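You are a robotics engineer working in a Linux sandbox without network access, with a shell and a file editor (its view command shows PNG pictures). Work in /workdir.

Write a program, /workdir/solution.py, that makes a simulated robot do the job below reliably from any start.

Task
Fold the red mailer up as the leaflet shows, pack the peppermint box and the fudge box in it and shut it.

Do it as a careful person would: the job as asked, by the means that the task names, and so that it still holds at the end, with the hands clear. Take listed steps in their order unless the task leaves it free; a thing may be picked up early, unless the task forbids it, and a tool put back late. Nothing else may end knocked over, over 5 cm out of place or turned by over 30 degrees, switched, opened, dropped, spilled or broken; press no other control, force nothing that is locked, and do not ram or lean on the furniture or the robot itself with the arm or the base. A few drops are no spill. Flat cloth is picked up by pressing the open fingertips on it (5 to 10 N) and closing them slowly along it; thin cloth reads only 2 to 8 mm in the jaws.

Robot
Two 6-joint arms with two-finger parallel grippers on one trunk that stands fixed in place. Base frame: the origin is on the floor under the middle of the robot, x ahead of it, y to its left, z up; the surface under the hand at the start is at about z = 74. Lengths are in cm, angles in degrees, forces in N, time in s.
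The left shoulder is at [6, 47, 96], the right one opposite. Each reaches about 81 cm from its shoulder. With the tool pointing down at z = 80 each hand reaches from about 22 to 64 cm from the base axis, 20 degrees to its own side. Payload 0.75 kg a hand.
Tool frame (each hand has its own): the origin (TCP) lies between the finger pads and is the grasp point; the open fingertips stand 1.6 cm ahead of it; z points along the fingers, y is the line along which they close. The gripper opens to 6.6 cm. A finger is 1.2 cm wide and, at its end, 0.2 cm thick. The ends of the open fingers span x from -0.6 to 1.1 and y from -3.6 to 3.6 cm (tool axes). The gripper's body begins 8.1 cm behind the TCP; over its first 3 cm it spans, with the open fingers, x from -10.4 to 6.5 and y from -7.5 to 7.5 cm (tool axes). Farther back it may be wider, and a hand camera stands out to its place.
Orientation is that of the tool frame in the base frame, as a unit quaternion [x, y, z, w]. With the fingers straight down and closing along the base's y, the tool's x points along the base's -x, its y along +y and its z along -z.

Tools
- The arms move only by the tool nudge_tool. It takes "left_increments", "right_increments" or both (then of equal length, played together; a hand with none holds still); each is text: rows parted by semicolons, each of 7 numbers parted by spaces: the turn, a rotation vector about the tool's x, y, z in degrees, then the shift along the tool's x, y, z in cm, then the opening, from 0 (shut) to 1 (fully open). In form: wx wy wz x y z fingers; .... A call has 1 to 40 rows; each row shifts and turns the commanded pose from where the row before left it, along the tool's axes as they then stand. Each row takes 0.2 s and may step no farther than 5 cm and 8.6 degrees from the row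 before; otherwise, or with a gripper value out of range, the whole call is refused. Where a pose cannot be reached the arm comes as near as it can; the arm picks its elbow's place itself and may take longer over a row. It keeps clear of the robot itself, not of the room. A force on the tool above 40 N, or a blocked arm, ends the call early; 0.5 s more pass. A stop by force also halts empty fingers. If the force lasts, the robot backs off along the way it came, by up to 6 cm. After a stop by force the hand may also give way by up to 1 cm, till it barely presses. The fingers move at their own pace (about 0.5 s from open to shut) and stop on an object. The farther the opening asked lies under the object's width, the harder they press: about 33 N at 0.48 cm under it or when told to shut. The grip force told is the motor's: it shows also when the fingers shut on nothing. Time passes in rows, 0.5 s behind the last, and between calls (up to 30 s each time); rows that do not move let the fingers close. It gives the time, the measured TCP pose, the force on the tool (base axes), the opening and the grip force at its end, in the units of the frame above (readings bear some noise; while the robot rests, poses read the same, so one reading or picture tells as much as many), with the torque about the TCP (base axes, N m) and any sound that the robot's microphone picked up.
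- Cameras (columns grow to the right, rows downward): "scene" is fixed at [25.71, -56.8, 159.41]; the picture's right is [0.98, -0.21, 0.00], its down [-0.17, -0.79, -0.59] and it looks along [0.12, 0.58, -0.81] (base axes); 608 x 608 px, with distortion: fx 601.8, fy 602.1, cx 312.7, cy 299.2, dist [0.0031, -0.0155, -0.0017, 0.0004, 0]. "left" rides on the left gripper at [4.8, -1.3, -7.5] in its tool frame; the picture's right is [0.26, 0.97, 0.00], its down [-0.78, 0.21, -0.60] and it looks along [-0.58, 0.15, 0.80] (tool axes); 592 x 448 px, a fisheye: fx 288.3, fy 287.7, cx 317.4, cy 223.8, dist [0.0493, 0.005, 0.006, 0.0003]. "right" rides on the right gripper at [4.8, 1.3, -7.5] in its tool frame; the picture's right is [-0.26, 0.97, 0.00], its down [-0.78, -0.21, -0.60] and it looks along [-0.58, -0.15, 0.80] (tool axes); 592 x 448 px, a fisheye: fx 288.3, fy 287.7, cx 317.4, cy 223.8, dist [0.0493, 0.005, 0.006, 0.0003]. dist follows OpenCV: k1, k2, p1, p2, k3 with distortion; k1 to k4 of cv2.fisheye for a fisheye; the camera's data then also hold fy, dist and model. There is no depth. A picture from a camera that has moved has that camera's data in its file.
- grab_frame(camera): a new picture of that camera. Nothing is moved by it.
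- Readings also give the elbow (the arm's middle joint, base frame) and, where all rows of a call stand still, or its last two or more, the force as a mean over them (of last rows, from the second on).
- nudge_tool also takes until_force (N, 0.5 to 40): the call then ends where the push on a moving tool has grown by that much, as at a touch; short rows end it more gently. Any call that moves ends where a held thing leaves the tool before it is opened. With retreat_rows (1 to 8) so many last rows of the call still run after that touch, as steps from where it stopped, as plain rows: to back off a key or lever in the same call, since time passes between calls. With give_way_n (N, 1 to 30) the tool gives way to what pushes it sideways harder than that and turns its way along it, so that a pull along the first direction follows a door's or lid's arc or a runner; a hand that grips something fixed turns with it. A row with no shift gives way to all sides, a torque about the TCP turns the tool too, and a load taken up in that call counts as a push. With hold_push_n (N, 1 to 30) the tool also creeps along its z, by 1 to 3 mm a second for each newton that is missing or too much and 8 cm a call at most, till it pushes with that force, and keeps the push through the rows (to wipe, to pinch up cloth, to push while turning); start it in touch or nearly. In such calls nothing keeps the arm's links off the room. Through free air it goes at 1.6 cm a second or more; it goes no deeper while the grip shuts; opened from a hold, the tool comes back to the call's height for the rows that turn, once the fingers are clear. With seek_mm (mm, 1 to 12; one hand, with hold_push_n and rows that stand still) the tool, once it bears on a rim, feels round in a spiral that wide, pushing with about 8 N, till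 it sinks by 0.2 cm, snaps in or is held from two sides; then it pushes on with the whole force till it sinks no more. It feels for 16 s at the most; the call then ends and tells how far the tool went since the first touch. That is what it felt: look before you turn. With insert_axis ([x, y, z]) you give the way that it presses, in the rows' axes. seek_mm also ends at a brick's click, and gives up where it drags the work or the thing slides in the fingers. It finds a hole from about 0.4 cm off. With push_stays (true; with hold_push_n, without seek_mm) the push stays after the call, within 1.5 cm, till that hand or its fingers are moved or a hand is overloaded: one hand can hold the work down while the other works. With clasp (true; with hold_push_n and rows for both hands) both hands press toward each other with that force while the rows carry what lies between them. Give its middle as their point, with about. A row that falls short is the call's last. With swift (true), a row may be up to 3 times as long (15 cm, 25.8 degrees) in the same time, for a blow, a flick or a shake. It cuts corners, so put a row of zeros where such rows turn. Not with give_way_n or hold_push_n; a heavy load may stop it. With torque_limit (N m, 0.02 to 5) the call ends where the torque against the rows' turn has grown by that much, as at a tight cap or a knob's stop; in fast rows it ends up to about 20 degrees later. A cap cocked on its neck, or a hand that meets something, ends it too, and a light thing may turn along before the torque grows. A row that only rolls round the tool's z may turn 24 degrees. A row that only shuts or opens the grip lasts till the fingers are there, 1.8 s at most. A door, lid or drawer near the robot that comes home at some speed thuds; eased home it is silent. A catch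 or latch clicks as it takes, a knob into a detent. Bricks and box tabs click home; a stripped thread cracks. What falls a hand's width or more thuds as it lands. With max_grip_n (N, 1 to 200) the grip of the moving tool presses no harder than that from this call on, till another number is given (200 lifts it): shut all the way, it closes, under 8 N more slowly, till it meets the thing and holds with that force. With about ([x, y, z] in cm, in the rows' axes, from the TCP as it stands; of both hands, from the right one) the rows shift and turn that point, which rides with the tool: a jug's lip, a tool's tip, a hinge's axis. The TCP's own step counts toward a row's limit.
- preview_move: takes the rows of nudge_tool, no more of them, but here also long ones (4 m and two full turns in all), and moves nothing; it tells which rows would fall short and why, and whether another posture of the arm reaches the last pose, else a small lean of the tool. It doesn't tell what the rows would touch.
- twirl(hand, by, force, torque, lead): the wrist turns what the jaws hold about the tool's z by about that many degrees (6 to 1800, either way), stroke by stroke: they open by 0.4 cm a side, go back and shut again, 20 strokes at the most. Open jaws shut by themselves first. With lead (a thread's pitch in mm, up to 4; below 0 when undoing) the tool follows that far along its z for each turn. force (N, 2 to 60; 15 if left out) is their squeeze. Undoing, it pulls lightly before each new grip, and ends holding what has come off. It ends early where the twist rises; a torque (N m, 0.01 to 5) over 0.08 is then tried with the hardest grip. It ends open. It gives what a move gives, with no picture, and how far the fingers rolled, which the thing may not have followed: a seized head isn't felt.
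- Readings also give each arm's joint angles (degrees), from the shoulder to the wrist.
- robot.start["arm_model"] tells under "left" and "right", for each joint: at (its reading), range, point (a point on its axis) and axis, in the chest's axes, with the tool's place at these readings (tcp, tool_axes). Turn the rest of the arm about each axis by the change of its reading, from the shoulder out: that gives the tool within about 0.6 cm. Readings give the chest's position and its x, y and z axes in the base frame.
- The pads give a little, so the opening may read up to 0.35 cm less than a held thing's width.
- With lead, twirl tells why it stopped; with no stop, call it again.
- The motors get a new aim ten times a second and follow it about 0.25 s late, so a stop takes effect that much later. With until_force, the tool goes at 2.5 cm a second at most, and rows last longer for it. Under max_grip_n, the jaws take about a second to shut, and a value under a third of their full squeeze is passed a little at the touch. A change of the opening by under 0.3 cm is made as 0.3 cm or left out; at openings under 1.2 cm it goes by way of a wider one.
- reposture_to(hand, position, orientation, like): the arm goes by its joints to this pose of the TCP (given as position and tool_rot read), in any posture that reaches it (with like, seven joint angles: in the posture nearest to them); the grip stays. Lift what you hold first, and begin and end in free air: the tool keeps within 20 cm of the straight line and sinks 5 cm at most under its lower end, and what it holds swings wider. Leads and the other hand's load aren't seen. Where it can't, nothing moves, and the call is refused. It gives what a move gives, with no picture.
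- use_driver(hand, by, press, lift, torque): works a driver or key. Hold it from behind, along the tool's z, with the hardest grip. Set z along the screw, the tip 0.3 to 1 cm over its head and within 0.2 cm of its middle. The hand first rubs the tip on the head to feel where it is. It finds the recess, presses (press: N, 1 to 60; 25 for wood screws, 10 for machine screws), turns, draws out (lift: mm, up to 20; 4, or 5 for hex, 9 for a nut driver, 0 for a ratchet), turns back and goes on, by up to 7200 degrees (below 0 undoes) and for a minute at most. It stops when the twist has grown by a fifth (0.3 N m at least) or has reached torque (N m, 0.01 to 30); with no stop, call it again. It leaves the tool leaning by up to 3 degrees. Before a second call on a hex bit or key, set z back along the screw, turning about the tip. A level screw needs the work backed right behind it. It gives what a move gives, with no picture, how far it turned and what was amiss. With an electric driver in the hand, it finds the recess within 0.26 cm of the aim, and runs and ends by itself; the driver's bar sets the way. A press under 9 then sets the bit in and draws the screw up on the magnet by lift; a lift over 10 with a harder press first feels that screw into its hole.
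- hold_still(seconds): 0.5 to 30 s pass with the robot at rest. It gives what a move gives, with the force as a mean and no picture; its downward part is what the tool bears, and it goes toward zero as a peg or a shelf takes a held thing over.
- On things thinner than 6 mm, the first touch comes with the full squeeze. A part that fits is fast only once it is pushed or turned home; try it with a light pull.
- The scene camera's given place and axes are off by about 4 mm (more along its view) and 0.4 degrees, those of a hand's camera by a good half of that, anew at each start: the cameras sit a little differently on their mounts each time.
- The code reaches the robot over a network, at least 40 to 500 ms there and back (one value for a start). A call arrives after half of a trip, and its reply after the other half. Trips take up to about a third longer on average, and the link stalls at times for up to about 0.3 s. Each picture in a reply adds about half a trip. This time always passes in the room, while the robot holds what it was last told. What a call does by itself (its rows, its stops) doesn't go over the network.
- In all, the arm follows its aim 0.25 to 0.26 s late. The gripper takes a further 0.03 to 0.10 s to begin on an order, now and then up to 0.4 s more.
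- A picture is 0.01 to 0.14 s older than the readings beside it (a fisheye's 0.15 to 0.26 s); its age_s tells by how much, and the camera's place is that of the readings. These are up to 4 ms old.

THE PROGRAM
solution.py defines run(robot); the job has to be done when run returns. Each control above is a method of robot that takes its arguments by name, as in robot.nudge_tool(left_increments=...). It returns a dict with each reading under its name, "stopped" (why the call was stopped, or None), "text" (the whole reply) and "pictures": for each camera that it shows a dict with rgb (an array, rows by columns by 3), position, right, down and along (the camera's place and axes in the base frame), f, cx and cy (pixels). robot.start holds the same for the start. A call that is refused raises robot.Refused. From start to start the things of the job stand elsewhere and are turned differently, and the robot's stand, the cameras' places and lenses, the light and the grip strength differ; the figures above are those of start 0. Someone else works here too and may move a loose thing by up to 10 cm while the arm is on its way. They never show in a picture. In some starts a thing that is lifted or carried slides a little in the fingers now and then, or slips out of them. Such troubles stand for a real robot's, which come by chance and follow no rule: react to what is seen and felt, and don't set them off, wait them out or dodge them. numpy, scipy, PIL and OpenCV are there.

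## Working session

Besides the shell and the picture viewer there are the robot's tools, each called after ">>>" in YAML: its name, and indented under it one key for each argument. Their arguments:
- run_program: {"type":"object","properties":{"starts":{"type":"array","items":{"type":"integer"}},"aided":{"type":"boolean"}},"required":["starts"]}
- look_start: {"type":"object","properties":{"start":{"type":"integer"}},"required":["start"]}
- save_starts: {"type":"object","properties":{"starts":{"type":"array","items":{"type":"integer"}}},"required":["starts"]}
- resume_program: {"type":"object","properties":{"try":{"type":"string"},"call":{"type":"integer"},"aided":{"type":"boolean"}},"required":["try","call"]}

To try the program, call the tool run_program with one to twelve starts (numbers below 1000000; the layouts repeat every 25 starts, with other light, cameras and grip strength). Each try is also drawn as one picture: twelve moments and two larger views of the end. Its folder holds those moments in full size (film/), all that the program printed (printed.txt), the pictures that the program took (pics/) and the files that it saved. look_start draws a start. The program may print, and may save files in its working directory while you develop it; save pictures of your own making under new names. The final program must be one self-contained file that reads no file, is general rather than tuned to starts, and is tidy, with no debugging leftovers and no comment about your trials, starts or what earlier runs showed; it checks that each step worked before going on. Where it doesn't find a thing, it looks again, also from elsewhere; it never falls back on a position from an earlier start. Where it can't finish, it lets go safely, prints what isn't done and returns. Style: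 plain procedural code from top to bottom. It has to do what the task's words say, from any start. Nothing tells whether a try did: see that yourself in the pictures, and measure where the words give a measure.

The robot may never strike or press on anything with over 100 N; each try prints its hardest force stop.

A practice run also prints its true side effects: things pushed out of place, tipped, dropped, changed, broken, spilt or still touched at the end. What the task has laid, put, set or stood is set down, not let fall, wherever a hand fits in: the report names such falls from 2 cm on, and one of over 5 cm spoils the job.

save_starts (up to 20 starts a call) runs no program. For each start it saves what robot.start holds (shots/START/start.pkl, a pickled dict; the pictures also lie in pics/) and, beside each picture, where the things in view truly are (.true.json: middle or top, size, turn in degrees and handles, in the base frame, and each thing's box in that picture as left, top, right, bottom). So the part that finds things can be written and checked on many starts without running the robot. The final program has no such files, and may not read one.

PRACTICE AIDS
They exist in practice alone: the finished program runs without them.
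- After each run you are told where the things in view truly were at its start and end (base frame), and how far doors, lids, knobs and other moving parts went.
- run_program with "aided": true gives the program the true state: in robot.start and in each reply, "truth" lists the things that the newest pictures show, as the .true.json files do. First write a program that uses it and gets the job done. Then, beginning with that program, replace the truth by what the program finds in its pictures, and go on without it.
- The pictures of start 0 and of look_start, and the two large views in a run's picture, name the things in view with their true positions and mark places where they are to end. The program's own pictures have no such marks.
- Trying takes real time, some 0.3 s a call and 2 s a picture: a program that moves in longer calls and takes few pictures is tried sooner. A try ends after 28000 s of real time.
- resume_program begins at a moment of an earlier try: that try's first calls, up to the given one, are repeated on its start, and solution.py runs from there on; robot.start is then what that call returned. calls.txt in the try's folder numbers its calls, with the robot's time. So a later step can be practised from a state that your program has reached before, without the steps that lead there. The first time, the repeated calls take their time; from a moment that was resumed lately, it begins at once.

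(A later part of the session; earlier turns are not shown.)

```bash
cd /workdir && cat runs/062_start3/log.txt | cut -c1-190 | grep -v '^   ' | sed -n 1,260p
```

```text
find 0.82620937 [34.    2.5   0.42]
calibrated [264, 254, 143, 132, 72, 89, 179, 187, 166, 173, 105, 158, 224, 140, 220] 0.31048128493038685 [34.14  0.72 23.87] [array([-0.41, -0.19, -0.3 ,  3.48, -0.94, -1.02]), array([-0.01,
== survey done, call 33, t=40 M(0.2,0.6,0.1,y0,t0) p(46.4,27.3,0.8,y42,t0) f(35.1,-32.0,0.9,y-132,t0) |l 7.6,13.6,14.5 e-0.1,0.2,-0.3 f4 |r -4.8,-11.9,13.4 e0.1,0.0,0.1 f3 
sweets {'peppermint box': array([46.64, 26.66,  0.73]), 'fudge box': array([ 34.78, -32.77,   0.83])}
sight peppermint box 0.02 [46.68 26.61  0.73]
gripped M(0.2,0.6,0.1,y0,t0) p(46.4,27.2,0.9,y42,t0) f(35.1,-32.0,0.9,y-132,t0) |l 22.0,18.5,0.5 e0.1,-0.1,0.1 f10 w4.71 
parked True M(0.2,0.6,0.1,y0,t0) p(48.4,42.4,0.8,y-65,t0) f(35.1,-32.0,0.9,y-132,t0) |l 30.1,31.5,0.4 e-0.2,-0.3,-0.1 f6 
sight fudge box 0.01 [ 34.77 -32.7    0.83]
gripped M(0.2,0.6,0.1,y0,t0) p(48.4,42.4,0.8,y-65,t0) f(35.3,-32.1,0.9,y-132,t0) |r -12.9,-31.0,0.3 e0.0,-0.2,-0.1 f9 w5.13 
parked True M(0.2,0.6,0.1,y0,t0) p(48.4,42.4,0.8,y-65,t0) f(49.4,-41.3,0.9,y-66,t0) |r -3.8,-45.2,0.2 e-0.1,-0.2,-0.3 f5 
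== sweets done, call 76, t=105 M(0.2,0.6,0.1,y0,t0) |l 8.1,33.8,20.5 e-0.2,-0.1,0.5 f5 |r -20.2,-30.6,20.2 e-0.1,-0.4,0.2 f7 
located 0.97 place [34.17  0.71 23.85] 
located 0.98 place [31.98 -3.93  1.89] 
located 0.98 place [31.52 -3.92 -0.91] 
== first_drag done, call 105, t=146 M(0.1,0.6,0.2,y1,t0) |l 5.9,12.7,14.1 e0.0,-0.1,0.1 f8 |r 5.6,-13.1,14.4 e0.1,0.1,0.4 f8 
down M(0.1,0.7,0.2,y1,t0) |l 8.3,12.2,0.6 e0.0,0.0,0.4 f15 
closed M(0.2,0.5,0.2,y-0,t0) |l 8.7,13.3,0.3 e0.4,1.1,0.1 f21 w2.45 
arc M(0.2,0.4,0.2,y-0,t0) lbe=45 |l 8.7,12.0,4.0 e-0.0,0.4,-0.3 f30 w2.19 
pushed M(0.2,0.5,0.2,y-0,t0) lbe=172 |l 8.5,3.8,1.8 e0.2,-0.1,0.3 f22 |r 8.2,-2.9,0.4 e0.1,-0.1,-0.1 f13 
located 0.97 place [31.67 -4.08 -1.67] lbe=100
== ear1 done, call 133, t=215 M(0.0,0.7,0.2,y1,t0) lbe=100 |l 2.8,13.1,14.2 e0.1,-0.1,0.2 f7 w6.35 |r 3.4,-12.8,14.3 e0.4,-0.0,0.3 f12 
down M(0.1,0.5,0.2,y1,t0) lbe=100 |r 8.4,-12.3,0.4 e0.1,-0.1,0.2 f11 
closed M(0.2,0.7,0.2,y1,t0) lbe=100 |r 8.7,-13.3,0.2 e0.4,-1.1,-0.0 f22 w2.53 
arc M(0.2,0.7,0.2,y1,t0) lbe=100 rbe=46 |r 8.7,-12.0,3.9 e0.0,-0.5,-0.2 f15 w2.20 
pushed M(0.2,0.7,0.2,y1,t0) lbe=100 rbe=172 |l 8.6,2.9,0.5 e0.2,0.1,-0.0 f13 |r 8.4,-3.8,1.8 e0.1,-0.0,0.2 f18 
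located 0.95 place [31.89 -4.04 -1.41] lbe=100 rbe=100
== ear2 done, call 161, t=284 M(-0.0,0.6,0.2,y0,t0) lbe=100 rbe=100 |l 2.9,13.0,14.0 e0.1,0.1,-0.0 f13 |r 2.8,-13.0,14.1 e0.1,0.1,0.1 f6 
pinched M(0.2,0.4,0.1,y0,t0) lbe=100 rbe=92 |l -4.0,2.6,0.5 e0.1,-0.2,-0.0 f16 |r 8.6,-9.6,2.4 e-0.1,-0.1,-0.5 f6 w0.19 
raised M(0.1,0.3,0.3,y-1,t1) B=84 F=2 lbe=100 rbe=90 |l -4.1,2.5,0.5 e0.1,-0.3,0.0 f15 |r 3.7,-9.8,3.3 e0.5,-0.3,-0.1 f7 w0.17 
back down M(0.1,0.2,0.2,y-1,t1) B=45 F=1 lbe=100 rbe=91 |l -4.0,2.5,0.5 e0.1,-0.3,0.0 f14 |r 6.0,-9.9,3.9 e0.2,-0.4,-0.4 f13 w0.17 
tipped 46 M(2.0,0.7,4.2,y0,t43) B=41 F=1 L=2 lbe=99 rbe=91 |l -10.5,1.4,14.9 e0.2,0.0,0.0 f9 |r 8.8,-9.4,2.5 e0.0,0.0,-0.2 f20 w0.17 
== back1 done, call 188, t=358 M(2.0,0.8,4.2,y0,t43) B=41 F=1 L=2 lbe=99 rbe=91 |l -10.5,1.4,14.9 e0.2,0.0,-0.0 f8 |r 8.8,-9.4,2.5 e0.0,0.0,-0.2 f17 w0.17 
pinched M(1.9,0.7,4.2,y0,t43) B=41 F=14 L=2 lbe=99 rbe=91 |l -4.2,1.2,11.3 e0.6,-0.2,0.3 f17 w0.25 |r 8.8,-9.4,2.5 e0.0,0.1,-0.2 f14 w0.17 
front up M(0.2,0.9,0.4,y0,t2) B=41 F=123 lbe=99 rbe=91 |l -3.2,1.5,3.8 e0.2,0.1,0.3 f18 w0.19 |r 4.7,-35.6,11.3 e0.1,0.1,-0.4 f12 
pressed M(0.3,0.7,0.4,y0,t3) B=18 F=141 lbe=99 lfe=-10 rbe=91 rfe=-10 |l -2.3,1.2,3.0 e0.2,-0.2,0.7 f22 w0.23 |r 4.7,-35.6,11.4 e0.1,0.1,-0.4 f10 
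pressed M(0.3,0.7,0.3,y0,t2) B=13 F=144 lbe=99 lfe=-16 rbe=91 rfe=-16 |l -2.2,1.1,2.8 e0.3,-0.3,0.5 f8 w0.21 |r 4.8,-35.7,11.7 e0.2,0.0,-0.0 f5 
upright M(0.4,1.0,0.2,y1,t0) B=24 F=88 lbe=99 lfe=-5 rbe=91 rfe=-5 |l -5.4,1.4,4.0 e0.3,-0.0,0.1 f18 w0.17 |r -1.3,-31.9,11.8 e0.2,0.0,0.0 f3 
aside M(0.2,0.7,0.3,y1,t1) B=25 F=87 lbe=99 lfe=-5 rbe=91 rfe=-5 |l -5.6,1.0,4.0 e0.1,-0.1,0.0 f5 w0.17 |r -1.3,-31.9,11.8 e0.2,0.0,0.1 f3 
== front1 done, call 214, t=429 M(0.2,0.7,0.3,y1,t1) B=25 F=87 lbe=99 lfe=-5 rbe=91 rfe=-5 |l -5.6,0.9,4.2 e0.2,-0.2,0.2 f6 w0.17 |r -1.3,-31.9,11.8 e0.2,0.0,0.1 f3 
fit 0.85 place [36.76  2.26  8.9 ] F=90 B=28 lbe=100 rbe=100
swept M(-0.5,0.2,0.5,y2,t3) B=25 F=85 lbe=99 lfe=-5 rbe=91 rfe=140 |l -6.3,0.4,4.6 e0.3,-0.4,0.6 f6 w0.17 |r -5.1,-6.5,2.7 e-0.0,-0.0,-0.3 f11 
pinched M(-0.4,0.2,0.6,y3,t3) B=25 F=85 lbe=99 lfe=-5 rbe=91 rfe=172 |l -6.3,0.4,4.7 e0.3,-0.5,0.7 f5 w0.17 |r -5.7,-6.3,2.8 e-0.2,0.2,-0.2 f8 w0.80 
== ear3 done, call 229, t=450 M(-0.4,0.2,0.6,y3,t3) B=25 F=84 lbe=99 lfe=-5 rbe=91 rfe=172 |l -6.3,0.4,4.7 e0.3,-0.5,0.7 f5 w0.17 |r -5.7,-6.3,2.9 e-0.2,0.2,-0.1 f7 w0.78 
fit 0.84 place [36.24  1.83 11.13] F=90 B=20 lbe=100 rfe=172 rbe=100
desync left [-0.03 -2.84  2.04 -0.22 -0.97  0.15]
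ear pinched M(0.1,0.7,0.7,y1,t5) B=25 F=84 lbe=90 rbe=91 rfe=172 |l 7.5,9.5,3.7 e-0.1,-0.0,-0.1 f25 w0.17 |r -5.3,-5.8,3.1 e-0.2,0.2,0.1 f8 w0.78 
back upright M(-0.0,0.6,0.8,y2,t3) B=92 F=88 lbe=89 lfe=-5 lo=3 rbe=91 rfe=172 |l 2.8,9.7,3.1 e-0.1,0.2,0.2 f8 w0.21 |r -5.4,-5.8,3.1 e-0.3,0.1,0.1 f6 w0.78 
== back2 done, call 246, t=478 M(-0.0,0.6,0.8,y2,t3) B=92 F=88 lbe=89 lfe=-5 lo=3 rbe=91 rfe=172 |l 2.8,9.7,3.1 e-0.1,0.2,0.2 f9 w0.21 |r -5.4,-5.8,3.1 e-0.3,0.1,0.1 f6 w0.78 
let go M(-0.1,0.6,0.1,y2,t0) B=91 F=83 lbe=88 lfe=-5 rfe=104 |l 2.7,9.7,3.1 e-0.1,0.2,0.2 f10 w0.17 |r -4.7,-15.5,13.0 e-0.2,-0.3,0.0 f14 
fit 0.92 place [36.1   1.73 12.56] F=85 B=91 lbe=90 rfe=100 rbe=100
under M(-0.0,0.8,1.1,y0,t5) B=89 F=83 lbe=88 lfe=-5 lo=4 |l 3.0,9.9,3.4 e-0.2,0.2,0.2 f13 w0.17 |r -2.2,-20.6,1.9 e-0.2,-0.0,-0.1 f10 
set down M(0.2,0.7,0.3,y0,t1) B=90 F=83 lbe=89 lfe=-5 rfe=104 ri=4 ro=9 rt=5 |l 3.2,9.7,3.2 e-0.0,0.2,0.3 f13 w0.17 |r -2.3,-19.9,3.4 e-0.3,-0.2,-0.3 f9 
pushed M(0.2,0.7,0.3,y0,t1) B=90 lbe=89 lfe=-5 rfe=104 ri=8 ro=31 rt=9 |l 3.2,9.7,3.2 e-0.0,0.3,0.3 f11 w0.17 |r -2.1,-17.4,8.5 e-0.1,-0.3,-0.3 f9 
pushed M(0.1,0.8,0.3,y0,t1) B=90 lbe=89 lfe=-5 rfe=104 ri=6 ro=76 rt=7 |l 3.2,9.7,3.2 e-0.0,0.2,0.3 f7 w0.17 |r -2.3,-10.0,12.2 e0.0,-0.3,-0.1 f8 
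pushed M(0.1,0.8,0.2,y-1,t1) B=90 lbe=90 lfe=-5 rfe=104 ri=10 ro=90 rt=13 |l 3.2,9.7,3.2 e-0.0,0.2,0.3 f7 w0.17 |r -2.3,-6.4,11.6 e-0.0,-0.5,-0.0 f12 
let go M(-0.0,0.8,0.2,y-1,t0) B=91 F=83 lbe=90 lfe=-5 ri=1 rt=1 |l 3.2,9.7,3.1 e-0.0,0.2,0.2 f5 w0.17 |r -2.0,-21.2,15.6 e-0.0,-0.1,-0.2 f7 
== side1 done, call 279, t=527 M(-0.0,0.8,0.2,y-1,t0) B=91 F=83 lbe=90 lfe=-5 ri=1 rt=1 |l 3.2,9.6,3.1 e-0.0,0.2,0.2 f4 w0.17 |r -2.0,-21.2,15.7 e0.0,-0.1,-0.1 f9 
rolled M(-0.0,0.8,0.1,y-1,t0) B=91 lbe=90 lfe=-5 rbe=95 rfe=103 ri=22 ro=90 rt=81 |l 3.2,9.7,3.1 e-0.0,0.2,0.2 f4 w0.17 |r 0.1,-8.1,5.8 e0.1,-0.1,0.5 f8 
rolled M(-0.0,0.8,0.1,y-1,t0) B=91 lbe=90 lfe=-5 rbe=95 rfe=93 ri=53 ro=90 rt=90 |l 3.2,9.7,3.1 e-0.0,0.2,0.2 f4 w0.17 |r 0.3,-9.3,2.8 e0.3,-0.1,0.4 f7 
rolled M(-0.0,0.8,0.1,y-1,t0) B=91 lbe=90 lfe=-5 rbe=92 rfe=90 ri=67 ro=89 rt=91 |l 3.2,9.7,3.1 e-0.0,0.2,0.2 f4 w0.17 |r 0.3,-10.3,1.8 e0.3,-0.1,0.3 f9 
drawn 0 M(-0.1,0.5,0.1,y0,t0) B=91 F=84 lbe=88 lfe=-5 rbe=90 rfe=89 ri=71 ro=89 rt=91 |l 3.0,9.5,3.1 e-0.2,0.0,0.2 f3 w0.17 |r -0.1,-9.4,1.3 e-0.1,0.0,0.1 f12 
drawn 0 M(-0.1,0.4,0.1,y0,t0) B=91 F=84 lbe=88 lfe=-5 rbe=90 rfe=90 ri=75 ro=89 rt=89 |l 2.9,9.4,3.1 e-0.3,-0.1,0.2 f4 w0.17 |r -0.2,-9.1,1.2 e-0.2,-0.0,0.0 f12 
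drawn 8 M(-0.1,0.5,0.1,y0,t0) B=91 F=84 lbe=88 lfe=-5 rbe=90 rfe=90 ri=85 ro=89 rt=82 |l 3.0,9.4,3.1 e-0.3,-0.0,0.2 f4 w0.17 |r -0.2,-9.1,1.3 e-0.2,-0.1,0.1 f9 
ODD 301 {'stopped in row 1 (right hand)': 'the held thing left the tool; the commanded pose is now the measured one'}
stop stopped in row 1 (right hand): the held thing left the tool; the commanded pose is now the measured one ['stopped in row 1 (right hand): the held thing left the tool; the commanded pose
drawn 2 M(0.0,0.7,0.1,y0,t0) B=90 F=84 lbe=89 lfe=-5 rbe=90 rfe=90 ri=106 ro=90 rt=70 |l 3.2,9.6,3.1 e0.0,0.0,-0.0 f6 w0.17 |r -0.0,-9.4,1.3 e0.0,-0.0,0.0 f1 
drawn 19 M(0.2,0.7,0.1,y0,t0) B=90 F=84 lbe=90 lfe=-5 rbe=90 rfe=90 ri=111 ro=90 rt=69 |l 3.3,9.7,3.1 e0.1,0.1,-0.0 f5 w0.17 |r 0.1,-9.4,1.2 e0.1,-0.4,0.0 f11 w0.84 
pinched 19 0.84 M(0.2,0.8,0.1,y0,t0) B=90 F=84 lbe=90 lfe=-5 rbe=90 rfe=90 ri=111 ro=90 rt=69 |l 3.3,9.7,3.1 e0.1,0.1,-0.0 f5 w0.17 |r 0.1,-9.4,1.2 e0.1,-0.4,0.0 f13 w0.84 
== roll1 done, call 312, t=567 M(0.2,0.8,0.1,y0,t0) B=90 F=84 lbe=90 lfe=-5 rbe=90 rfe=90 ri=111 ro=90 rt=69 |l 3.3,9.7,3.1 e0.2,0.1,-0.0 f3 w0.17 |r 0.1,-9.4,1.2 e0.1,-0.4,0.0 f13 w0.84 
fit 0.74 place [35.86  2.22 12.49] F=80 B=82 lbe=90 rfe=90 rbe=90 ro=90 rt=70 ri=110
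front pushed M(0.4,0.8,0.1,y-0,t0) B=82 F=91 lbe=90 lfe=-5 rbe=90 rfe=90 ri=111 ro=90 rt=70 |l -8.9,3.7,4.7 e-0.5,0.2,0.2 f15 |r 0.1,-9.4,1.3 e0.0,0.1,0.1 f4 w0.84 
fit 0.91 place [36.02  2.53 11.18] F=90 B=82 lbe=93 rfe=90 rbe=90 ro=90 rt=70 ri=110
ear pinched M(0.1,0.6,0.1,y1,t0) B=82 F=91 lbe=91 lfe=-5 rbe=90 rfe=90 ri=110 ro=90 rt=70 |l 3.6,9.4,3.5 e0.2,-0.1,-0.0 f12 w0.19 |r 0.1,-9.6,1.2 e-0.0,0.2,0.0 f5 w0.84 
back upright M(-0.1,0.7,0.1,y2,t0) B=91 F=91 lbe=90 lfe=-5 rbe=90 rfe=90 ri=110 ro=90 rt=70 |l 2.9,9.6,3.2 e0.0,0.2,0.3 f15 w0.17 |r 0.1,-9.5,1.3 e-0.0,0.2,0.1 f4 w0.84 
== square done, call 338, t=600 M(-0.1,0.7,0.1,y2,t0) B=91 F=91 lbe=90 lfe=-5 rbe=90 rfe=90 ri=110 ro=90 rt=70 |l 2.9,9.6,3.2 e0.0,0.2,0.3 f15 w0.17 |r 0.1,-9.5,1.3 e-0.0,0.2,0.1 f3 w0.84 
pushed 0 g19 M(-0.1,0.7,0.1,y2,t0) B=91 F=91 lbe=90 lfe=-5 rbe=90 rfe=90 ri=109 ro=90 rt=71 |l 2.9,9.6,3.2 e0.0,0.2,0.3 f14 w0.17 |r 0.1,-9.5,1.2 e-0.0,0.0,-0.0 f12 w0.84 
pushed 0 g19 M(-0.1,0.7,0.1,y2,t0) B=91 F=91 lbe=90 lfe=-5 rbe=90 rfe=90 ri=107 ro=90 rt=73 |l 2.9,9.6,3.2 e0.0,0.2,0.3 f14 w0.17 |r 0.1,-9.5,1.2 e-0.0,-0.0,-0.1 f18 w0.84 
pushed 0 g19 M(-0.1,0.7,0.1,y1,t0) B=91 F=91 lbe=90 lfe=-5 rbe=90 rfe=90 ri=104 ro=90 rt=76 |l 2.9,9.6,3.2 e0.0,0.1,0.3 f14 w0.17 |r 0.1,-9.5,1.1 e-0.0,-0.0,-0.1 f20 w0.84 
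pushed 0 g18 M(-0.1,0.6,0.1,y1,t0) B=91 F=91 lbe=90 lfe=-5 rbe=90 rfe=90 ri=101 ro=90 rt=80 |l 2.9,9.6,3.2 e0.0,0.1,0.3 f15 w0.17 |r 0.1,-9.5,1.0 e-0.0,0.0,-0.1 f24 w0.86 
HEARD 355 click, click
released M(-0.1,0.6,0.1,y1,t0) B=91 lbe=90 lfe=-5 rbe=90 rfe=90 ri=100 ro=90 rt=80 |l 2.9,9.6,3.2 e0.0,0.1,0.3 f14 w0.17 |r 0.2,-9.8,8.5 e-0.1,-0.3,-0.3 f7 
pressed 2 M(-0.1,0.6,0.1,y1,t0) B=91 lbe=90 lfe=-5 rbe=90 rfe=90 ri=99 ro=90 rt=80 |l 2.9,9.6,3.2 e0.0,0.1,0.3 f14 w0.17 |r 0.4,-9.9,6.8 e0.0,-0.1,-0.1 f21 w0.36 
pressed 2 M(-0.1,0.6,0.1,y1,t0) B=91 lbe=90 lfe=-5 rbe=90 rfe=90 ri=98 ro=90 rt=81 |l 2.9,9.6,3.2 e0.0,0.1,0.3 f15 w0.17 |r 0.4,-9.9,6.7 e0.0,0.0,-0.0 f26 w0.32 
== seat1 done, call 374, t=636 M(-0.1,0.6,0.1,y1,t0) B=91 lbe=90 lfe=-5 rbe=90 rfe=90 ri=98 ro=90 rt=81 |l 2.8,9.6,3.2 e-0.0,0.1,0.3 f14 w0.17 |r 0.3,-9.8,10.0 e-0.1,0.1,0.3 f6 w0.29 
held M(-0.1,0.6,0.1,y1,t0) B=91 lbe=90 lfe=-5 rbe=90 rfe=90 ri=98 ro=90 rt=83 |l 2.8,9.6,3.2 e0.0,0.1,0.3 f13 w0.17 |r -0.0,-9.6,2.8 e-0.0,-0.1,-0.2 f10 w0.84 
fit 0.77 place [38.1  -2.47 -9.29] F=87 B=90 lbe=95 rfe=90 rbe=90 ro=90 rt=88 ri=92
swept M(0.4,0.6,0.1,y-1,t0) B=90 F=91 lbe=90 lfe=151 rbe=90 rfe=90 ri=98 ro=90 rt=82 |l -5.2,6.9,2.6 e-0.1,0.4,-0.4 f13 |r 0.3,-9.5,2.8 e0.4,-0.5,-0.2 f5 w0.84 
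pinched M(-0.0,0.8,0.2,y1,t0) B=90 F=90 lbe=90 lfe=172 rbe=90 rfe=90 ri=98 ro=90 rt=82 |l -5.4,6.6,3.2 e0.1,0.1,0.2 f4 w0.68 |r 0.1,-9.4,2.8 e0.3,-0.4,-0.2 f4 w0.84 
let go M(-0.0,0.8,0.1,y0,t0) B=90 F=90 lfe=102 rbe=90 rfe=90 ri=98 ro=90 rt=82 |l -4.8,15.4,13.1 e-0.3,0.2,0.1 f13 |r 0.1,-9.4,2.8 e0.3,-0.3,-0.2 f4 w0.84 
== ear4 done, call 402, t=678 M(-0.0,0.8,0.1,y0,t0) B=90 F=90 lfe=102 rbe=90 rfe=90 ri=98 ro=90 rt=82 |l -4.8,15.5,13.1 e-0.3,0.3,0.1 f13 |r 0.1,-9.4,2.8 e0.3,-0.3,-0.2 f3 w0.84 
fit 0.70 place [38.23 -2.57 -8.6 ] F=87 B=90 lfe=100 lbe=95 rfe=90 rbe=90 ro=90 rt=88 ri=92
under M(-0.5,0.8,1.2,y-0,t5) B=90 F=90 lfe=102 rbe=90 rfe=90 ri=98 ro=90 rt=82 |l -1.9,20.7,2.0 e0.1,0.1,-0.0 f11 |r -0.5,-9.6,3.1 e-0.1,-0.3,-0.2 f11 w0.84 
set down M(-0.2,1.3,0.7,y-0,t1) B=90 F=90 lfe=102 li=5 lo=10 lt=5 rbe=90 rfe=90 ri=98 ro=90 rt=82 |l -1.9,19.8,4.0 e0.1,0.0,0.3 f8 |r -0.3,-8.8,3.2 e0.1,0.1,0.2 f13 w0.84 
pushed M(-0.2,1.4,0.8,y-0,t1) F=90 lfe=102 li=7 lo=33 lt=8 rbe=90 rfe=90 ri=98 ro=90 rt=83 |l -2.0,17.3,8.9 e-0.0,0.2,0.1 f9 |r -0.3,-8.8,3.3 e0.1,0.1,0.3 f10 w0.84 
pushed M(-0.2,1.5,0.8,y-0,t1) F=90 lfe=102 li=5 lo=81 lt=6 rbe=90 rfe=90 ri=98 ro=90 rt=83 |l -1.9,9.8,12.7 e0.4,0.1,0.4 f9 |r -0.3,-8.8,3.2 e0.1,0.2,0.2 f8 w0.84 
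pushed M(-0.1,1.4,0.7,y-0,t1) lfe=102 li=12 lo=91 lt=22 rbe=90 rfe=90 ri=98 ro=90 rt=82 |l -2.0,6.4,11.7 e0.2,0.5,0.1 f16 |r -0.2,-8.9,3.2 e0.2,0.1,0.2 f6 w0.84 
let go M(-0.2,1.3,0.4,y-0,t0) B=90 F=90 li=1 lt=10 rbe=90 rfe=90 ri=98 ro=90 rt=82 |l -2.1,21.3,16.1 e-0.1,0.2,0.2 f8 |r -0.3,-8.9,3.1 e0.1,0.1,0.1 f4 w0.84 
== side2 done, call 431, t=722 M(-0.2,1.3,0.3,y-0,t0) B=90 F=90 li=1 lt=10 rbe=90 rfe=90 ri=98 ro=90 rt=82 |l -2.0,21.3,16.1 e-0.0,0.2,0.3 f8 |r -0.3,-8.9,3.1 e0.1,0.1,0.1 f4 w0.84 
rolled M(-0.1,1.3,0.2,y-0,t0) F=90 lbe=96 lfe=102 li=11 lo=90 lt=92 rbe=90 rfe=90 ri=98 ro=90 rt=82 |l 0.2,8.1,5.6 e0.2,0.1,0.3 f7 |r -0.2,-8.9,2.9 e0.1,0.0,-0.1 f2 w0.84 
rolled M(-0.2,1.2,0.2,y-0,t0) F=90 lbe=96 lfe=96 li=35 lo=90 lt=99 rbe=90 rfe=90 ri=98 ro=90 rt=82 |l 0.1,9.0,2.7 e0.1,-0.1,0.4 f7 |r -0.3,-8.9,2.9 e0.1,0.1,-0.1 f1 w0.84 
rolled M(-0.2,1.3,0.2,y-0,t0) F=90 lbe=94 lfe=95 li=48 lo=90 lt=99 rbe=90 rfe=90 ri=98 ro=90 rt=82 |l -0.1,10.0,1.9 e-0.1,-0.2,0.4 f19 |r -0.4,-8.8,3.0 e0.0,0.1,-0.0 f1 w0.84 
== roll2 done, call 446, t=747 M(-0.2,1.3,0.2,y-0,t0) F=90 lbe=94 lfe=95 li=48 lo=90 lt=99 rbe=90 rfe=90 ri=98 ro=90 rt=82 |l -0.1,10.0,1.9 e-0.1,-0.2,0.4 f18 |r -0.4,-8.8,3.0 e-0.0,0.2,-0.0
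drawn 0 M(-0.3,1.4,0.2,y-0,t0) F=90 lbe=93 lfe=93 li=58 lo=90 lt=98 rbe=90 rfe=90 ri=98 ro=90 rt=82 |l -0.1,9.5,1.4 e-0.1,0.1,0.2 f15 |r -0.4,-8.8,3.0 e0.0,0.2,-0.0 f2 w0.84 
drawn 4 M(-0.2,1.3,0.2,y-0,t0) F=90 lbe=91 lfe=91 li=63 lo=89 lt=98 rbe=90 rfe=90 ri=98 ro=90 rt=82 |l -0.0,9.4,1.4 e-0.0,0.3,0.2 f18 |r -0.3,-8.8,2.9 e0.1,0.1,-0.1 f1 w0.84 
drawn 12 M(-0.1,1.2,0.2,y-1,t0) F=90 lbe=91 lfe=91 li=83 lo=89 lt=83 rbe=90 rfe=90 ri=99 ro=90 rt=82 |l 0.2,9.5,1.4 e0.2,0.5,0.2 f11 w2.19 |r -0.2,-9.0,2.9 e0.2,-0.0,-0.1 f2 w0.84 
drawn 10 M(0.0,1.1,0.2,y-1,t0) F=90 lbe=91 lfe=91 li=103 lo=90 lt=70 rbe=90 rfe=90 ri=99 ro=90 rt=82 |l 0.3,9.7,1.4 e0.3,0.6,0.2 f13 |r -0.1,-9.1,2.8 e0.3,-0.2,-0.2 f4 w0.84 
drawn 28 M(0.1,0.9,0.2,y-1,t0) F=90 lbe=90 lfe=90 li=111 lo=90 lt=69 rbe=90 rfe=90 ri=99 ro=90 rt=82 |l 0.4,9.8,1.4 e0.4,0.8,0.2 f16 w0.84 |r -0.0,-9.3,2.8 e0.3,-0.3,-0.2 f4 w0.84 
pinched 28 0.84 M(0.1,0.9,0.2,y-1,t0) F=90 lbe=90 lfe=90 li=111 lo=90 lt=69 rbe=90 rfe=90 ri=99 ro=90 rt=82 |l 0.4,9.8,1.4 e0.4,0.8,0.2 f15 w0.84 |r -0.0,-9.3,2.8 e0.3,-0.3,-0.2 f5 w0.84 
== close2 done, call 467, t=764 M(0.1,0.9,0.1,y-1,t0) F=90 lbe=90 lfe=90 li=111 lo=90 lt=70 rbe=90 rfe=90 ri=99 ro=90 rt=82 |l 0.5,9.8,1.4 e0.5,0.8,0.2 f15 w0.84 |r -0.0,-9.3,2.8 e0.4,-0.3,-
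HEARD 468 click, click
pushed 2 g11 M(0.0,1.0,0.2,y-1,t0) F=90 lbe=90 lfe=90 li=100 lo=90 lt=80 rbe=90 rfe=90 ri=99 ro=90 rt=82 |l 0.3,9.9,1.3 e-0.1,0.1,-0.1 f11 w0.87 |r -0.1,-9.2,2.8 e0.3,-0.2,-0.2 f5 w0.84 
released M(-0.1,1.2,0.2,y-1,t0) lbe=90 lfe=90 li=99 lo=90 lt=80 rbe=90 rfe=90 ri=99 ro=90 rt=82 |l 0.2,10.3,8.9 e-0.1,0.4,0.2 f9 |r -0.3,-9.0,2.8 e0.1,-0.1,-0.2 f2 w0.84 
desync left [-0.04  1.68 -1.92  0.24  0.69 -0.59]
pressed 2 M(-0.2,1.1,0.2,y-0,t0) lbe=90 lfe=90 li=99 lo=90 lt=80 rbe=90 rfe=90 ri=99 ro=90 rt=82 |l 0.7,9.5,6.9 e0.0,-0.1,-0.1 f15 w0.40 |r -0.3,-9.0,2.9 e0.1,-0.0,-0.1 f2 w0.84 
pressed 2 M(-0.2,1.1,0.2,y-0,t0) lbe=90 lfe=90 li=90 lo=90 lt=90 rbe=90 rfe=90 ri=99 ro=90 rt=82 |l 0.7,9.5,6.8 e-0.0,-0.0,-0.1 f22 w0.40 |r -0.3,-9.0,2.9 e0.1,-0.0,-0.1 f1 w0.84 
== seat2 done, call 491, t=794 M(-0.2,1.2,0.2,y-0,t0) lbe=90 lfe=90 li=90 lo=90 lt=89 rbe=90 rfe=90 ri=99 ro=90 rt=82 |l 0.9,9.2,10.2 e0.2,-0.3,0.4 f8 w0.36 |r -0.3,-9.0,2.9 e0.1,-0.0,-0.1 f
fit 0.86 place [39.64  0.3  -1.56] F=87 B=90 L=-1 lfe=90 lbe=90 lo=90 lt=88 li=92 rfe=90 rbe=90 ro=90 rt=88 ri=92
== hold3 done, call 503, t=823 M(-0.3,0.7,0.1,y1,t0) |l -12.7,34.1,20.5 e-0.1,-0.2,0.5 f7 |r -10.9,-35.9,20.0 e-0.2,-0.3,0.0 f11 
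desync left [ 0.17  1.03 -0.72 -1.88  0.02  1.41]
sight peppermint box 0.04 [48.76 41.63  1.99]
gripped M(-0.3,0.7,0.1,y1,t0) p(7.6,42.3,0.9,y-63,t0) f(10.9,-41.3,0.9,y-64,t0) B=90 F=90 |l 8.1,41.8,0.3 e0.1,0.2,-0.1 f8 w4.71 
over M(-0.3,0.7,0.1,y1,t0) p(1.3,1.0,9.4,y91,t25) f(10.9,-41.3,0.9,y-64,t0) B=90 F=90 |l 1.7,0.2,8.7 e0.5,0.2,-0.5 f19 w4.71 
down M(-0.3,0.7,0.4,y1,t3) p(2.5,1.4,2.6,y91,t25) f(10.9,-41.3,0.9,y-64,t0) B=90 F=90 |l 2.9,0.6,1.9 e0.7,0.6,-0.3 f4 w4.71 
opened M(0.1,0.7,0.1,y1,t0) p(2.9,1.4,1.1,y92,t0) f(10.9,-41.3,0.9,y-64,t0) B=89 F=90 L=-1 |l 3.0,0.6,1.9 e0.8,0.6,-0.3 f6 
desync left [-0.1  -1.97  0.98  1.51 -0.1  -0.7 ]
fit 0.86 place [39.86  0.35 -1.62] F=87 B=90 L=-2 lfe=90 lbe=90 lo=90 lt=88 li=92 rfe=90 rbe=90 ro=90 rt=88 ri=92
packed 0.10 [  2.71   0.72 -74.  ]
== pack1 done, call 532, t=869 M(-0.1,0.6,0.1,y1,t0) p(2.7,1.3,1.1,y92,t0) f(10.7,-41.4,0.9,y-64,t0) F=90 L=-1 |l -13.4,34.4,19.9 e-0.5,0.1,-0.1 f12 |r -11.2,-36.1,20.1 e-0.3,-0.5,0.1 f2 
sight fudge box 0.02 [ 48.97 -42.17   1.99]
gripped M(-0.1,0.6,0.1,y1,t0) p(2.7,1.3,1.1,y92,t0) f(10.5,-41.4,0.9,y-64,t0) F=90 L=-1 |r 10.1,-42.2,0.2 e-0.2,0.0,-0.2 f8 w5.13 
over M(-0.1,0.6,0.1,y1,t0) p(2.7,1.3,1.1,y92,t0) f(0.3,0.6,9.5,y-89,t22) B=89 F=90 L=-1 |r 0.8,-0.1,9.1 e0.3,-0.1,-0.1 f17 w5.13 
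down M(-0.1,0.6,0.1,y1,t0) p(2.7,1.3,1.1,y92,t0) f(1.1,0.5,4.2,y-90,t22) B=89 F=90 L=-1 |r 1.5,-0.2,3.8 e0.1,-0.2,-0.1 f5 w5.13 
opened M(-0.1,0.6,0.1,y1,t0) p(2.7,1.3,1.1,y92,t0) f(1.5,0.4,2.9,y-89,t0) B=89 F=90 L=-1 |r 1.6,-0.3,3.7 e0.2,-0.3,-0.2 f3 
fit 0.87 place [40.07  0.3  -1.4 ] F=87 B=90 L=-1 lfe=90 lbe=90 lo=90 lt=88 li=92 rfe=90 rbe=90 ro=90 rt=88 ri=92
packed 0.13 [  1.46  -0.38 -74.  ]
== pack2 done, call 559, t=913 M(-0.3,0.7,0.1,y0,t0) p(2.5,1.4,1.1,y91,t0) f(1.3,0.4,2.9,y-90,t0) F=90 L=-1 |l -13.6,34.6,19.9 e-0.7,0.2,-0.1 f2 |r -11.1,-35.8,20.3 e0.1,-0.2,0.3 f10 
wall held M(-0.3,0.9,0.2,y0,t0) p(2.6,1.6,1.2,y90,t0) f(1.3,0.6,2.9,y-90,t0) B=89 F=90 L=-1 |l -13.6,34.6,19.9 e-0.7,0.2,-0.1 f2 |r -1.1,-9.3,4.1 e0.1,0.2,0.1 f8 w0.84 
fit 0.88 place [39.92  0.59 -1.56] F=87 B=90 L=-2 lfe=90 lbe=90 lo=90 lt=88 li=92 rfe=90 rbe=90 ro=90 rt=88 ri=92
desync left [-0.05  0.83 -1.59 -1.87  0.99  1.06]
flap pinched M(-0.0,0.6,0.1,y1,t0) p(2.7,1.3,1.1,y91,t0) f(1.5,0.4,2.9,y-89,t0) B=90 F=90 |l 5.6,6.4,20.4 e0.0,0.0,-0.1 f15 w0.17 |r -0.9,-9.5,4.1 e0.1,0.2,0.1 f8 w0.84 
turned M(-0.0,0.7,0.1,y1,t0) p(2.8,1.3,1.1,y91,t0) f(1.6,0.5,2.9,y-90,t0) B=90 F=90 L=4 T=56 |l 2.5,6.5,18.9 e-0.5,0.1,-0.1 f10 w0.17 |r -0.9,-9.5,4.1 e0.1,0.2,0.1 f7 w0.84 
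turned M(0.1,0.7,0.3,y-0,t1) p(2.9,1.3,1.3,y91,t1) f(1.7,0.4,3.0,y-90,t1) B=90 F=90 L=2 T=109 |l 3.1,6.3,16.7 e0.3,-0.1,0.3 f14 w0.19 |r -0.9,-9.6,4.1 e0.1,0.2,0.1 f7 w0.84 
turned M(0.2,0.6,0.2,y-0,t0) p(2.9,1.3,1.2,y90,t0) f(1.8,0.4,2.9,y-91,t0) B=90 F=90 L=2 T=140 |l 3.9,6.4,15.4 e0.1,-0.0,0.2 f16 w0.17 |r -0.9,-9.6,4.0 e0.2,0.2,0.0 f7 w0.84 
let go M(0.2,0.7,0.1,y-0,t0) p(2.9,1.3,1.1,y90,t0) f(1.8,0.4,2.9,y-91,t0) B=91 F=90 L=1 T=76 |l -1.3,13.6,18.8 e-0.6,-0.1,0.2 f14 |r -0.8,-9.5,4.0 e0.2,0.3,0.0 f6 w0.84 
== flap done, call 592, t=979 M(0.2,0.7,0.1,y-0,t0) p(2.9,1.3,1.1,y90,t0) f(1.8,0.4,2.9,y-91,t0) B=91 F=90 L=1 T=76 |l -1.4,13.6,18.8 e-0.7,-0.1,0.2 f12 |r -0.8,-9.5,4.0 e0.2,0.3,0.0 f7 w0.8
swept M(-0.3,0.8,0.2,y2,t0) p(2.4,1.6,1.2,y93,t0) f(1.3,0.5,2.9,y-88,t0) B=91 F=90 L=4 T=76 lw=75 |l 4.2,10.5,11.4 e-0.5,0.5,-0.4 f15 |r -1.0,-9.4,4.1 e0.1,0.3,0.1 f5 w0.86 
swept M(-0.2,0.8,0.1,y2,t0) p(2.5,1.5,1.1,y92,t0) f(1.4,0.6,2.9,y-89,t0) B=90 F=90 L=-2 T=76 lw=144 |l 5.6,5.5,11.7 e0.1,-0.1,-0.1 f15 |r -1.0,-9.4,4.1 e0.1,0.3,0.1 f5 w0.84 
pinched M(-0.1,0.8,0.1,y1,t0) p(2.6,1.5,1.1,y92,t0) f(1.4,0.6,2.9,y-89,t0) B=89 F=90 L=-2 T=76 lw=172 |l 5.6,4.9,11.7 e0.1,-0.3,-0.1 f12 w0.78 |r -0.9,-9.4,4.0 e0.1,0.3,0.0 f5 w0.84 
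let go M(-0.1,0.8,0.1,y1,t0) p(2.6,1.5,1.1,y92,t0) f(1.5,0.6,2.9,y-89,t0) B=89 F=90 L=-1 T=76 lw=100 |l 3.8,18.2,15.6 e-0.8,0.2,-0.2 f15 |r -0.9,-9.4,4.1 e0.1,0.4,0.1 f5 w0.84 
== wing1 done, call 612, t=1010 M(-0.1,0.8,0.1,y1,t0) p(2.6,1.5,1.1,y92,t0) f(1.5,0.6,2.9,y-89,t0) B=89 F=90 L=-1 T=76 lw=100 |l 3.8,18.3,15.6 e-0.9,0.3,-0.2 f12 |r -0.9,-9.4,4.1 e0.1,0.4,0.
wall held M(-0.2,0.9,0.2,y1,t0) p(2.5,1.7,1.2,y92,t0) f(1.4,0.8,2.9,y-89,t0) B=89 F=90 L=-1 lw=100 |l -1.1,9.9,4.0 e0.1,0.4,0.0 f9 w0.86 |r -1.0,-9.3,4.0 e-0.0,0.5,0.0 f4 w0.84 
swept M(-0.8,1.0,0.3,y-2,t1) p(1.9,1.5,1.3,y88,t1) f(0.7,0.6,3.0,y-93,t1) B=91 F=90 L=14 T=76 lw=100 rw=20 |l -1.2,9.9,4.2 e0.0,0.4,0.2 f6 w0.87 |r 5.4,-10.5,11.9 e0.7,-0.5,0.1 f14 
swept M(-1.0,1.2,0.2,y-3,t1) p(1.9,1.7,1.3,y88,t1) f(0.7,0.8,3.0,y-93,t1) B=91 F=90 L=21 T=76 lw=100 rw=15 |l -1.2,10.0,4.1 e-0.0,0.6,0.1 f5 w0.87 |r 6.2,-6.1,11.8 e0.7,-0.5,-0.0 f14 
pinched M(-0.7,1.0,0.3,y-1,t1) p(2.0,1.6,1.3,y89,t1) f(0.8,0.7,3.0,y-92,t1) B=91 F=90 L=9 T=76 lw=100 rw=8 |l -1.2,9.9,4.1 e-0.0,0.4,0.1 f5 w0.86 |r 5.6,-5.1,11.6 e0.1,0.1,-0.2 f11 
let go M(-0.7,0.8,0.4,y-1,t1) p(2.0,1.4,1.4,y89,t1) f(0.8,0.4,3.1,y-92,t1) B=91 F=90 L=8 T=76 lw=100 rw=7 |l -1.3,9.6,4.3 e-0.1,0.2,0.3 f4 w0.86 |r 4.6,-18.1,15.7 e-0.1,-0.1,-0.1 f13 
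== wing2 done, call 641, t=1061 M(-0.6,0.8,0.4,y-1,t1) p(2.1,1.4,1.4,y90,t1) f(0.9,0.4,3.1,y-91,t1) B=91 F=90 L=8 T=76 lw=100 rw=7 |l -1.2,9.6,4.4 e-0.0,0.1,0.4 f4 w0.86 |r 4.6,-18.1,15.7 e-
BAD wing2 rw=7 
fit 0.80 place [36.68 -0.14 -0.09] F=87 B=90 L=7 T=76 lfe=90 lbe=90 lw=97 lo=90 lt=88 li=92 rfe=90 rbe=90 rw=96 ro=90 rt=88 ri=92
== free done, call 650, t=1072 M(-0.1,0.8,0.1,y0,t0) p(2.7,1.5,1.1,y91,t0) f(1.5,0.5,2.9,y-90,t0) F=90 L=8 T=76 lw=100 rw=7 |l -5.5,17.8,14.1 e-0.1,0.1,0.5 f11 |r 7.3,-17.5,15.8 e-0.1,-0.1,0
on flap M(0.0,0.8,0.1,y0,t0) p(2.7,1.5,1.1,y91,t0) f(1.5,0.5,2.9,y-90,t0) B=91 F=90 L=16 T=105 lw=100 rw=7 |l 3.7,1.7,16.4 e0.2,0.2,0.5 f20 |r 7.3,-17.6,16.0 e-0.2,-0.2,0.2 f7 
squeezed M(0.0,0.8,0.1,y0,t0) p(2.8,1.4,1.1,y91,t0) f(1.5,0.5,2.9,y-90,t0) B=90 F=90 L=12 T=115 lw=100 rw=7 |l 2.6,1.6,15.6 e0.0,0.1,0.2 f20 w3.08 |r 7.3,-17.6,16.0 e-0.2,-0.2,0.2 f6 
swung M(0.0,0.8,0.1,y0,t0) p(2.8,1.4,1.1,y91,t0) f(1.5,0.5,2.9,y-90,t0) B=91 F=90 L=30 T=115 lw=100 rw=3 |l -0.3,1.6,14.1 e-0.0,0.1,0.3 f15 w3.02 |r 7.3,-17.6,16.1 e-0.1,-0.2,0.3 f5 
swung M(0.0,0.7,0.1,y0,t0) p(2.8,1.4,1.1,y91,t0) f(1.6,0.5,2.9,y-90,t0) B=91 F=90 L=50 T=115 lw=100 rw=-8 |l -2.6,1.6,11.7 e-0.1,0.1,0.4 f12 w2.87 |r 7.3,-17.6,16.1 e-0.1,-0.2,0.3 f4 
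swung M(0.4,0.9,0.1,y0,t0) p(3.2,1.5,1.1,y90,t0) f(2.0,0.6,2.9,y-91,t0) B=91 F=90 L=68 T=115 lw=100 rw=-16 |l -3.4,1.8,9.4 e-0.2,0.3,-0.4 f8 w2.43 |r 7.3,-17.6,16.2 e-0.1,-0.2,0.4 f4 
swung M(0.5,0.9,0.1,y0,t0) p(3.2,1.5,1.1,y90,t0) f(2.0,0.6,2.9,y-91,t0) B=91 F=90 L=76 T=115 lw=100 rw=-20 |l -3.7,1.7,8.0 e-0.1,0.2,-0.4 f7 w2.36 |r 7.3,-17.5,16.2 e-0.1,-0.2,0.4 f4 
opened M(0.6,0.7,0.1,y1,t0) p(3.3,1.4,1.1,y91,t0) f(2.1,0.5,2.9,y-90,t0) B=91 F=90 L=76 T=101 lw=100 rw=-20 |l -5.0,1.7,8.5 e0.5,-0.0,0.1 f13 |r 7.3,-17.6,16.2 e-0.1,-0.2,0.4 f3 
pressed M(0.6,0.7,0.1,y1,t0) p(3.3,1.4,1.1,y91,t0) f(2.1,0.4,2.9,y-90,t0) B=91 F=90 L=78 T=100 lw=100 rw=-21 |l -5.0,1.7,8.2 e0.5,-0.1,0.1 f9 |r 7.3,-17.6,16.3 e-0.1,-0.2,0.5 f3 
pressed M(0.6,0.7,0.1,y1,t0) p(3.3,1.4,1.1,y91,t0) f(2.1,0.4,2.9,y-90,t0) B=91 F=89 L=87 T=93 lw=100 rw=-27 |l -5.2,1.9,6.8 e0.3,0.2,-0.2 f8 |r 7.3,-17.6,16.3 e-0.1,-0.2,0.5 f3 
pressed M(0.7,0.6,0.1,y1,t0) p(3.4,1.3,1.1,y91,t0) f(2.2,0.4,2.9,y-90,t0) B=91 F=89 L=89 T=90 lw=100 rw=-29 |l -5.0,1.8,6.5 e0.4,0.1,0.3 f15 |r 7.4,-17.6,16.3 e-0.1,-0.2,0.5 f3 
pressed M(0.7,0.6,0.1,y1,t0) p(3.4,1.3,1.1,y91,t0) f(2.2,0.3,2.9,y-90,t0) B=91 F=89 L=89 T=90 lw=100 rw=-30 |l -5.0,1.8,6.5 e0.4,0.1,0.5 f20 |r 7.4,-17.6,16.3 e-0.1,-0.2,0.5 f2 
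off M(0.8,0.6,0.1,y1,t0) p(3.4,1.3,1.1,y91,t0) f(2.3,0.3,2.9,y-90,t0) B=91 F=89 L=78 T=99 lw=100 rw=-22 |l -4.7,1.9,15.0 e0.3,0.1,0.5 f9 |r 7.4,-17.6,16.3 e-0.1,-0.2,0.5 f2 
== tuck done, call 693, t=1134 M(0.8,0.6,0.1,y1,t0) p(3.4,1.3,1.1,y91,t0) f(2.3,0.3,2.9,y-90,t0) B=91 F=89 L=78 T=99 lw=100 rw=-22 |l -4.7,1.9,15.1 e0.3,0.1,0.6 f8 |r 7.3,-17.6,16.3 e-0.1,-0
BAD tuck L=78 T=99 
```

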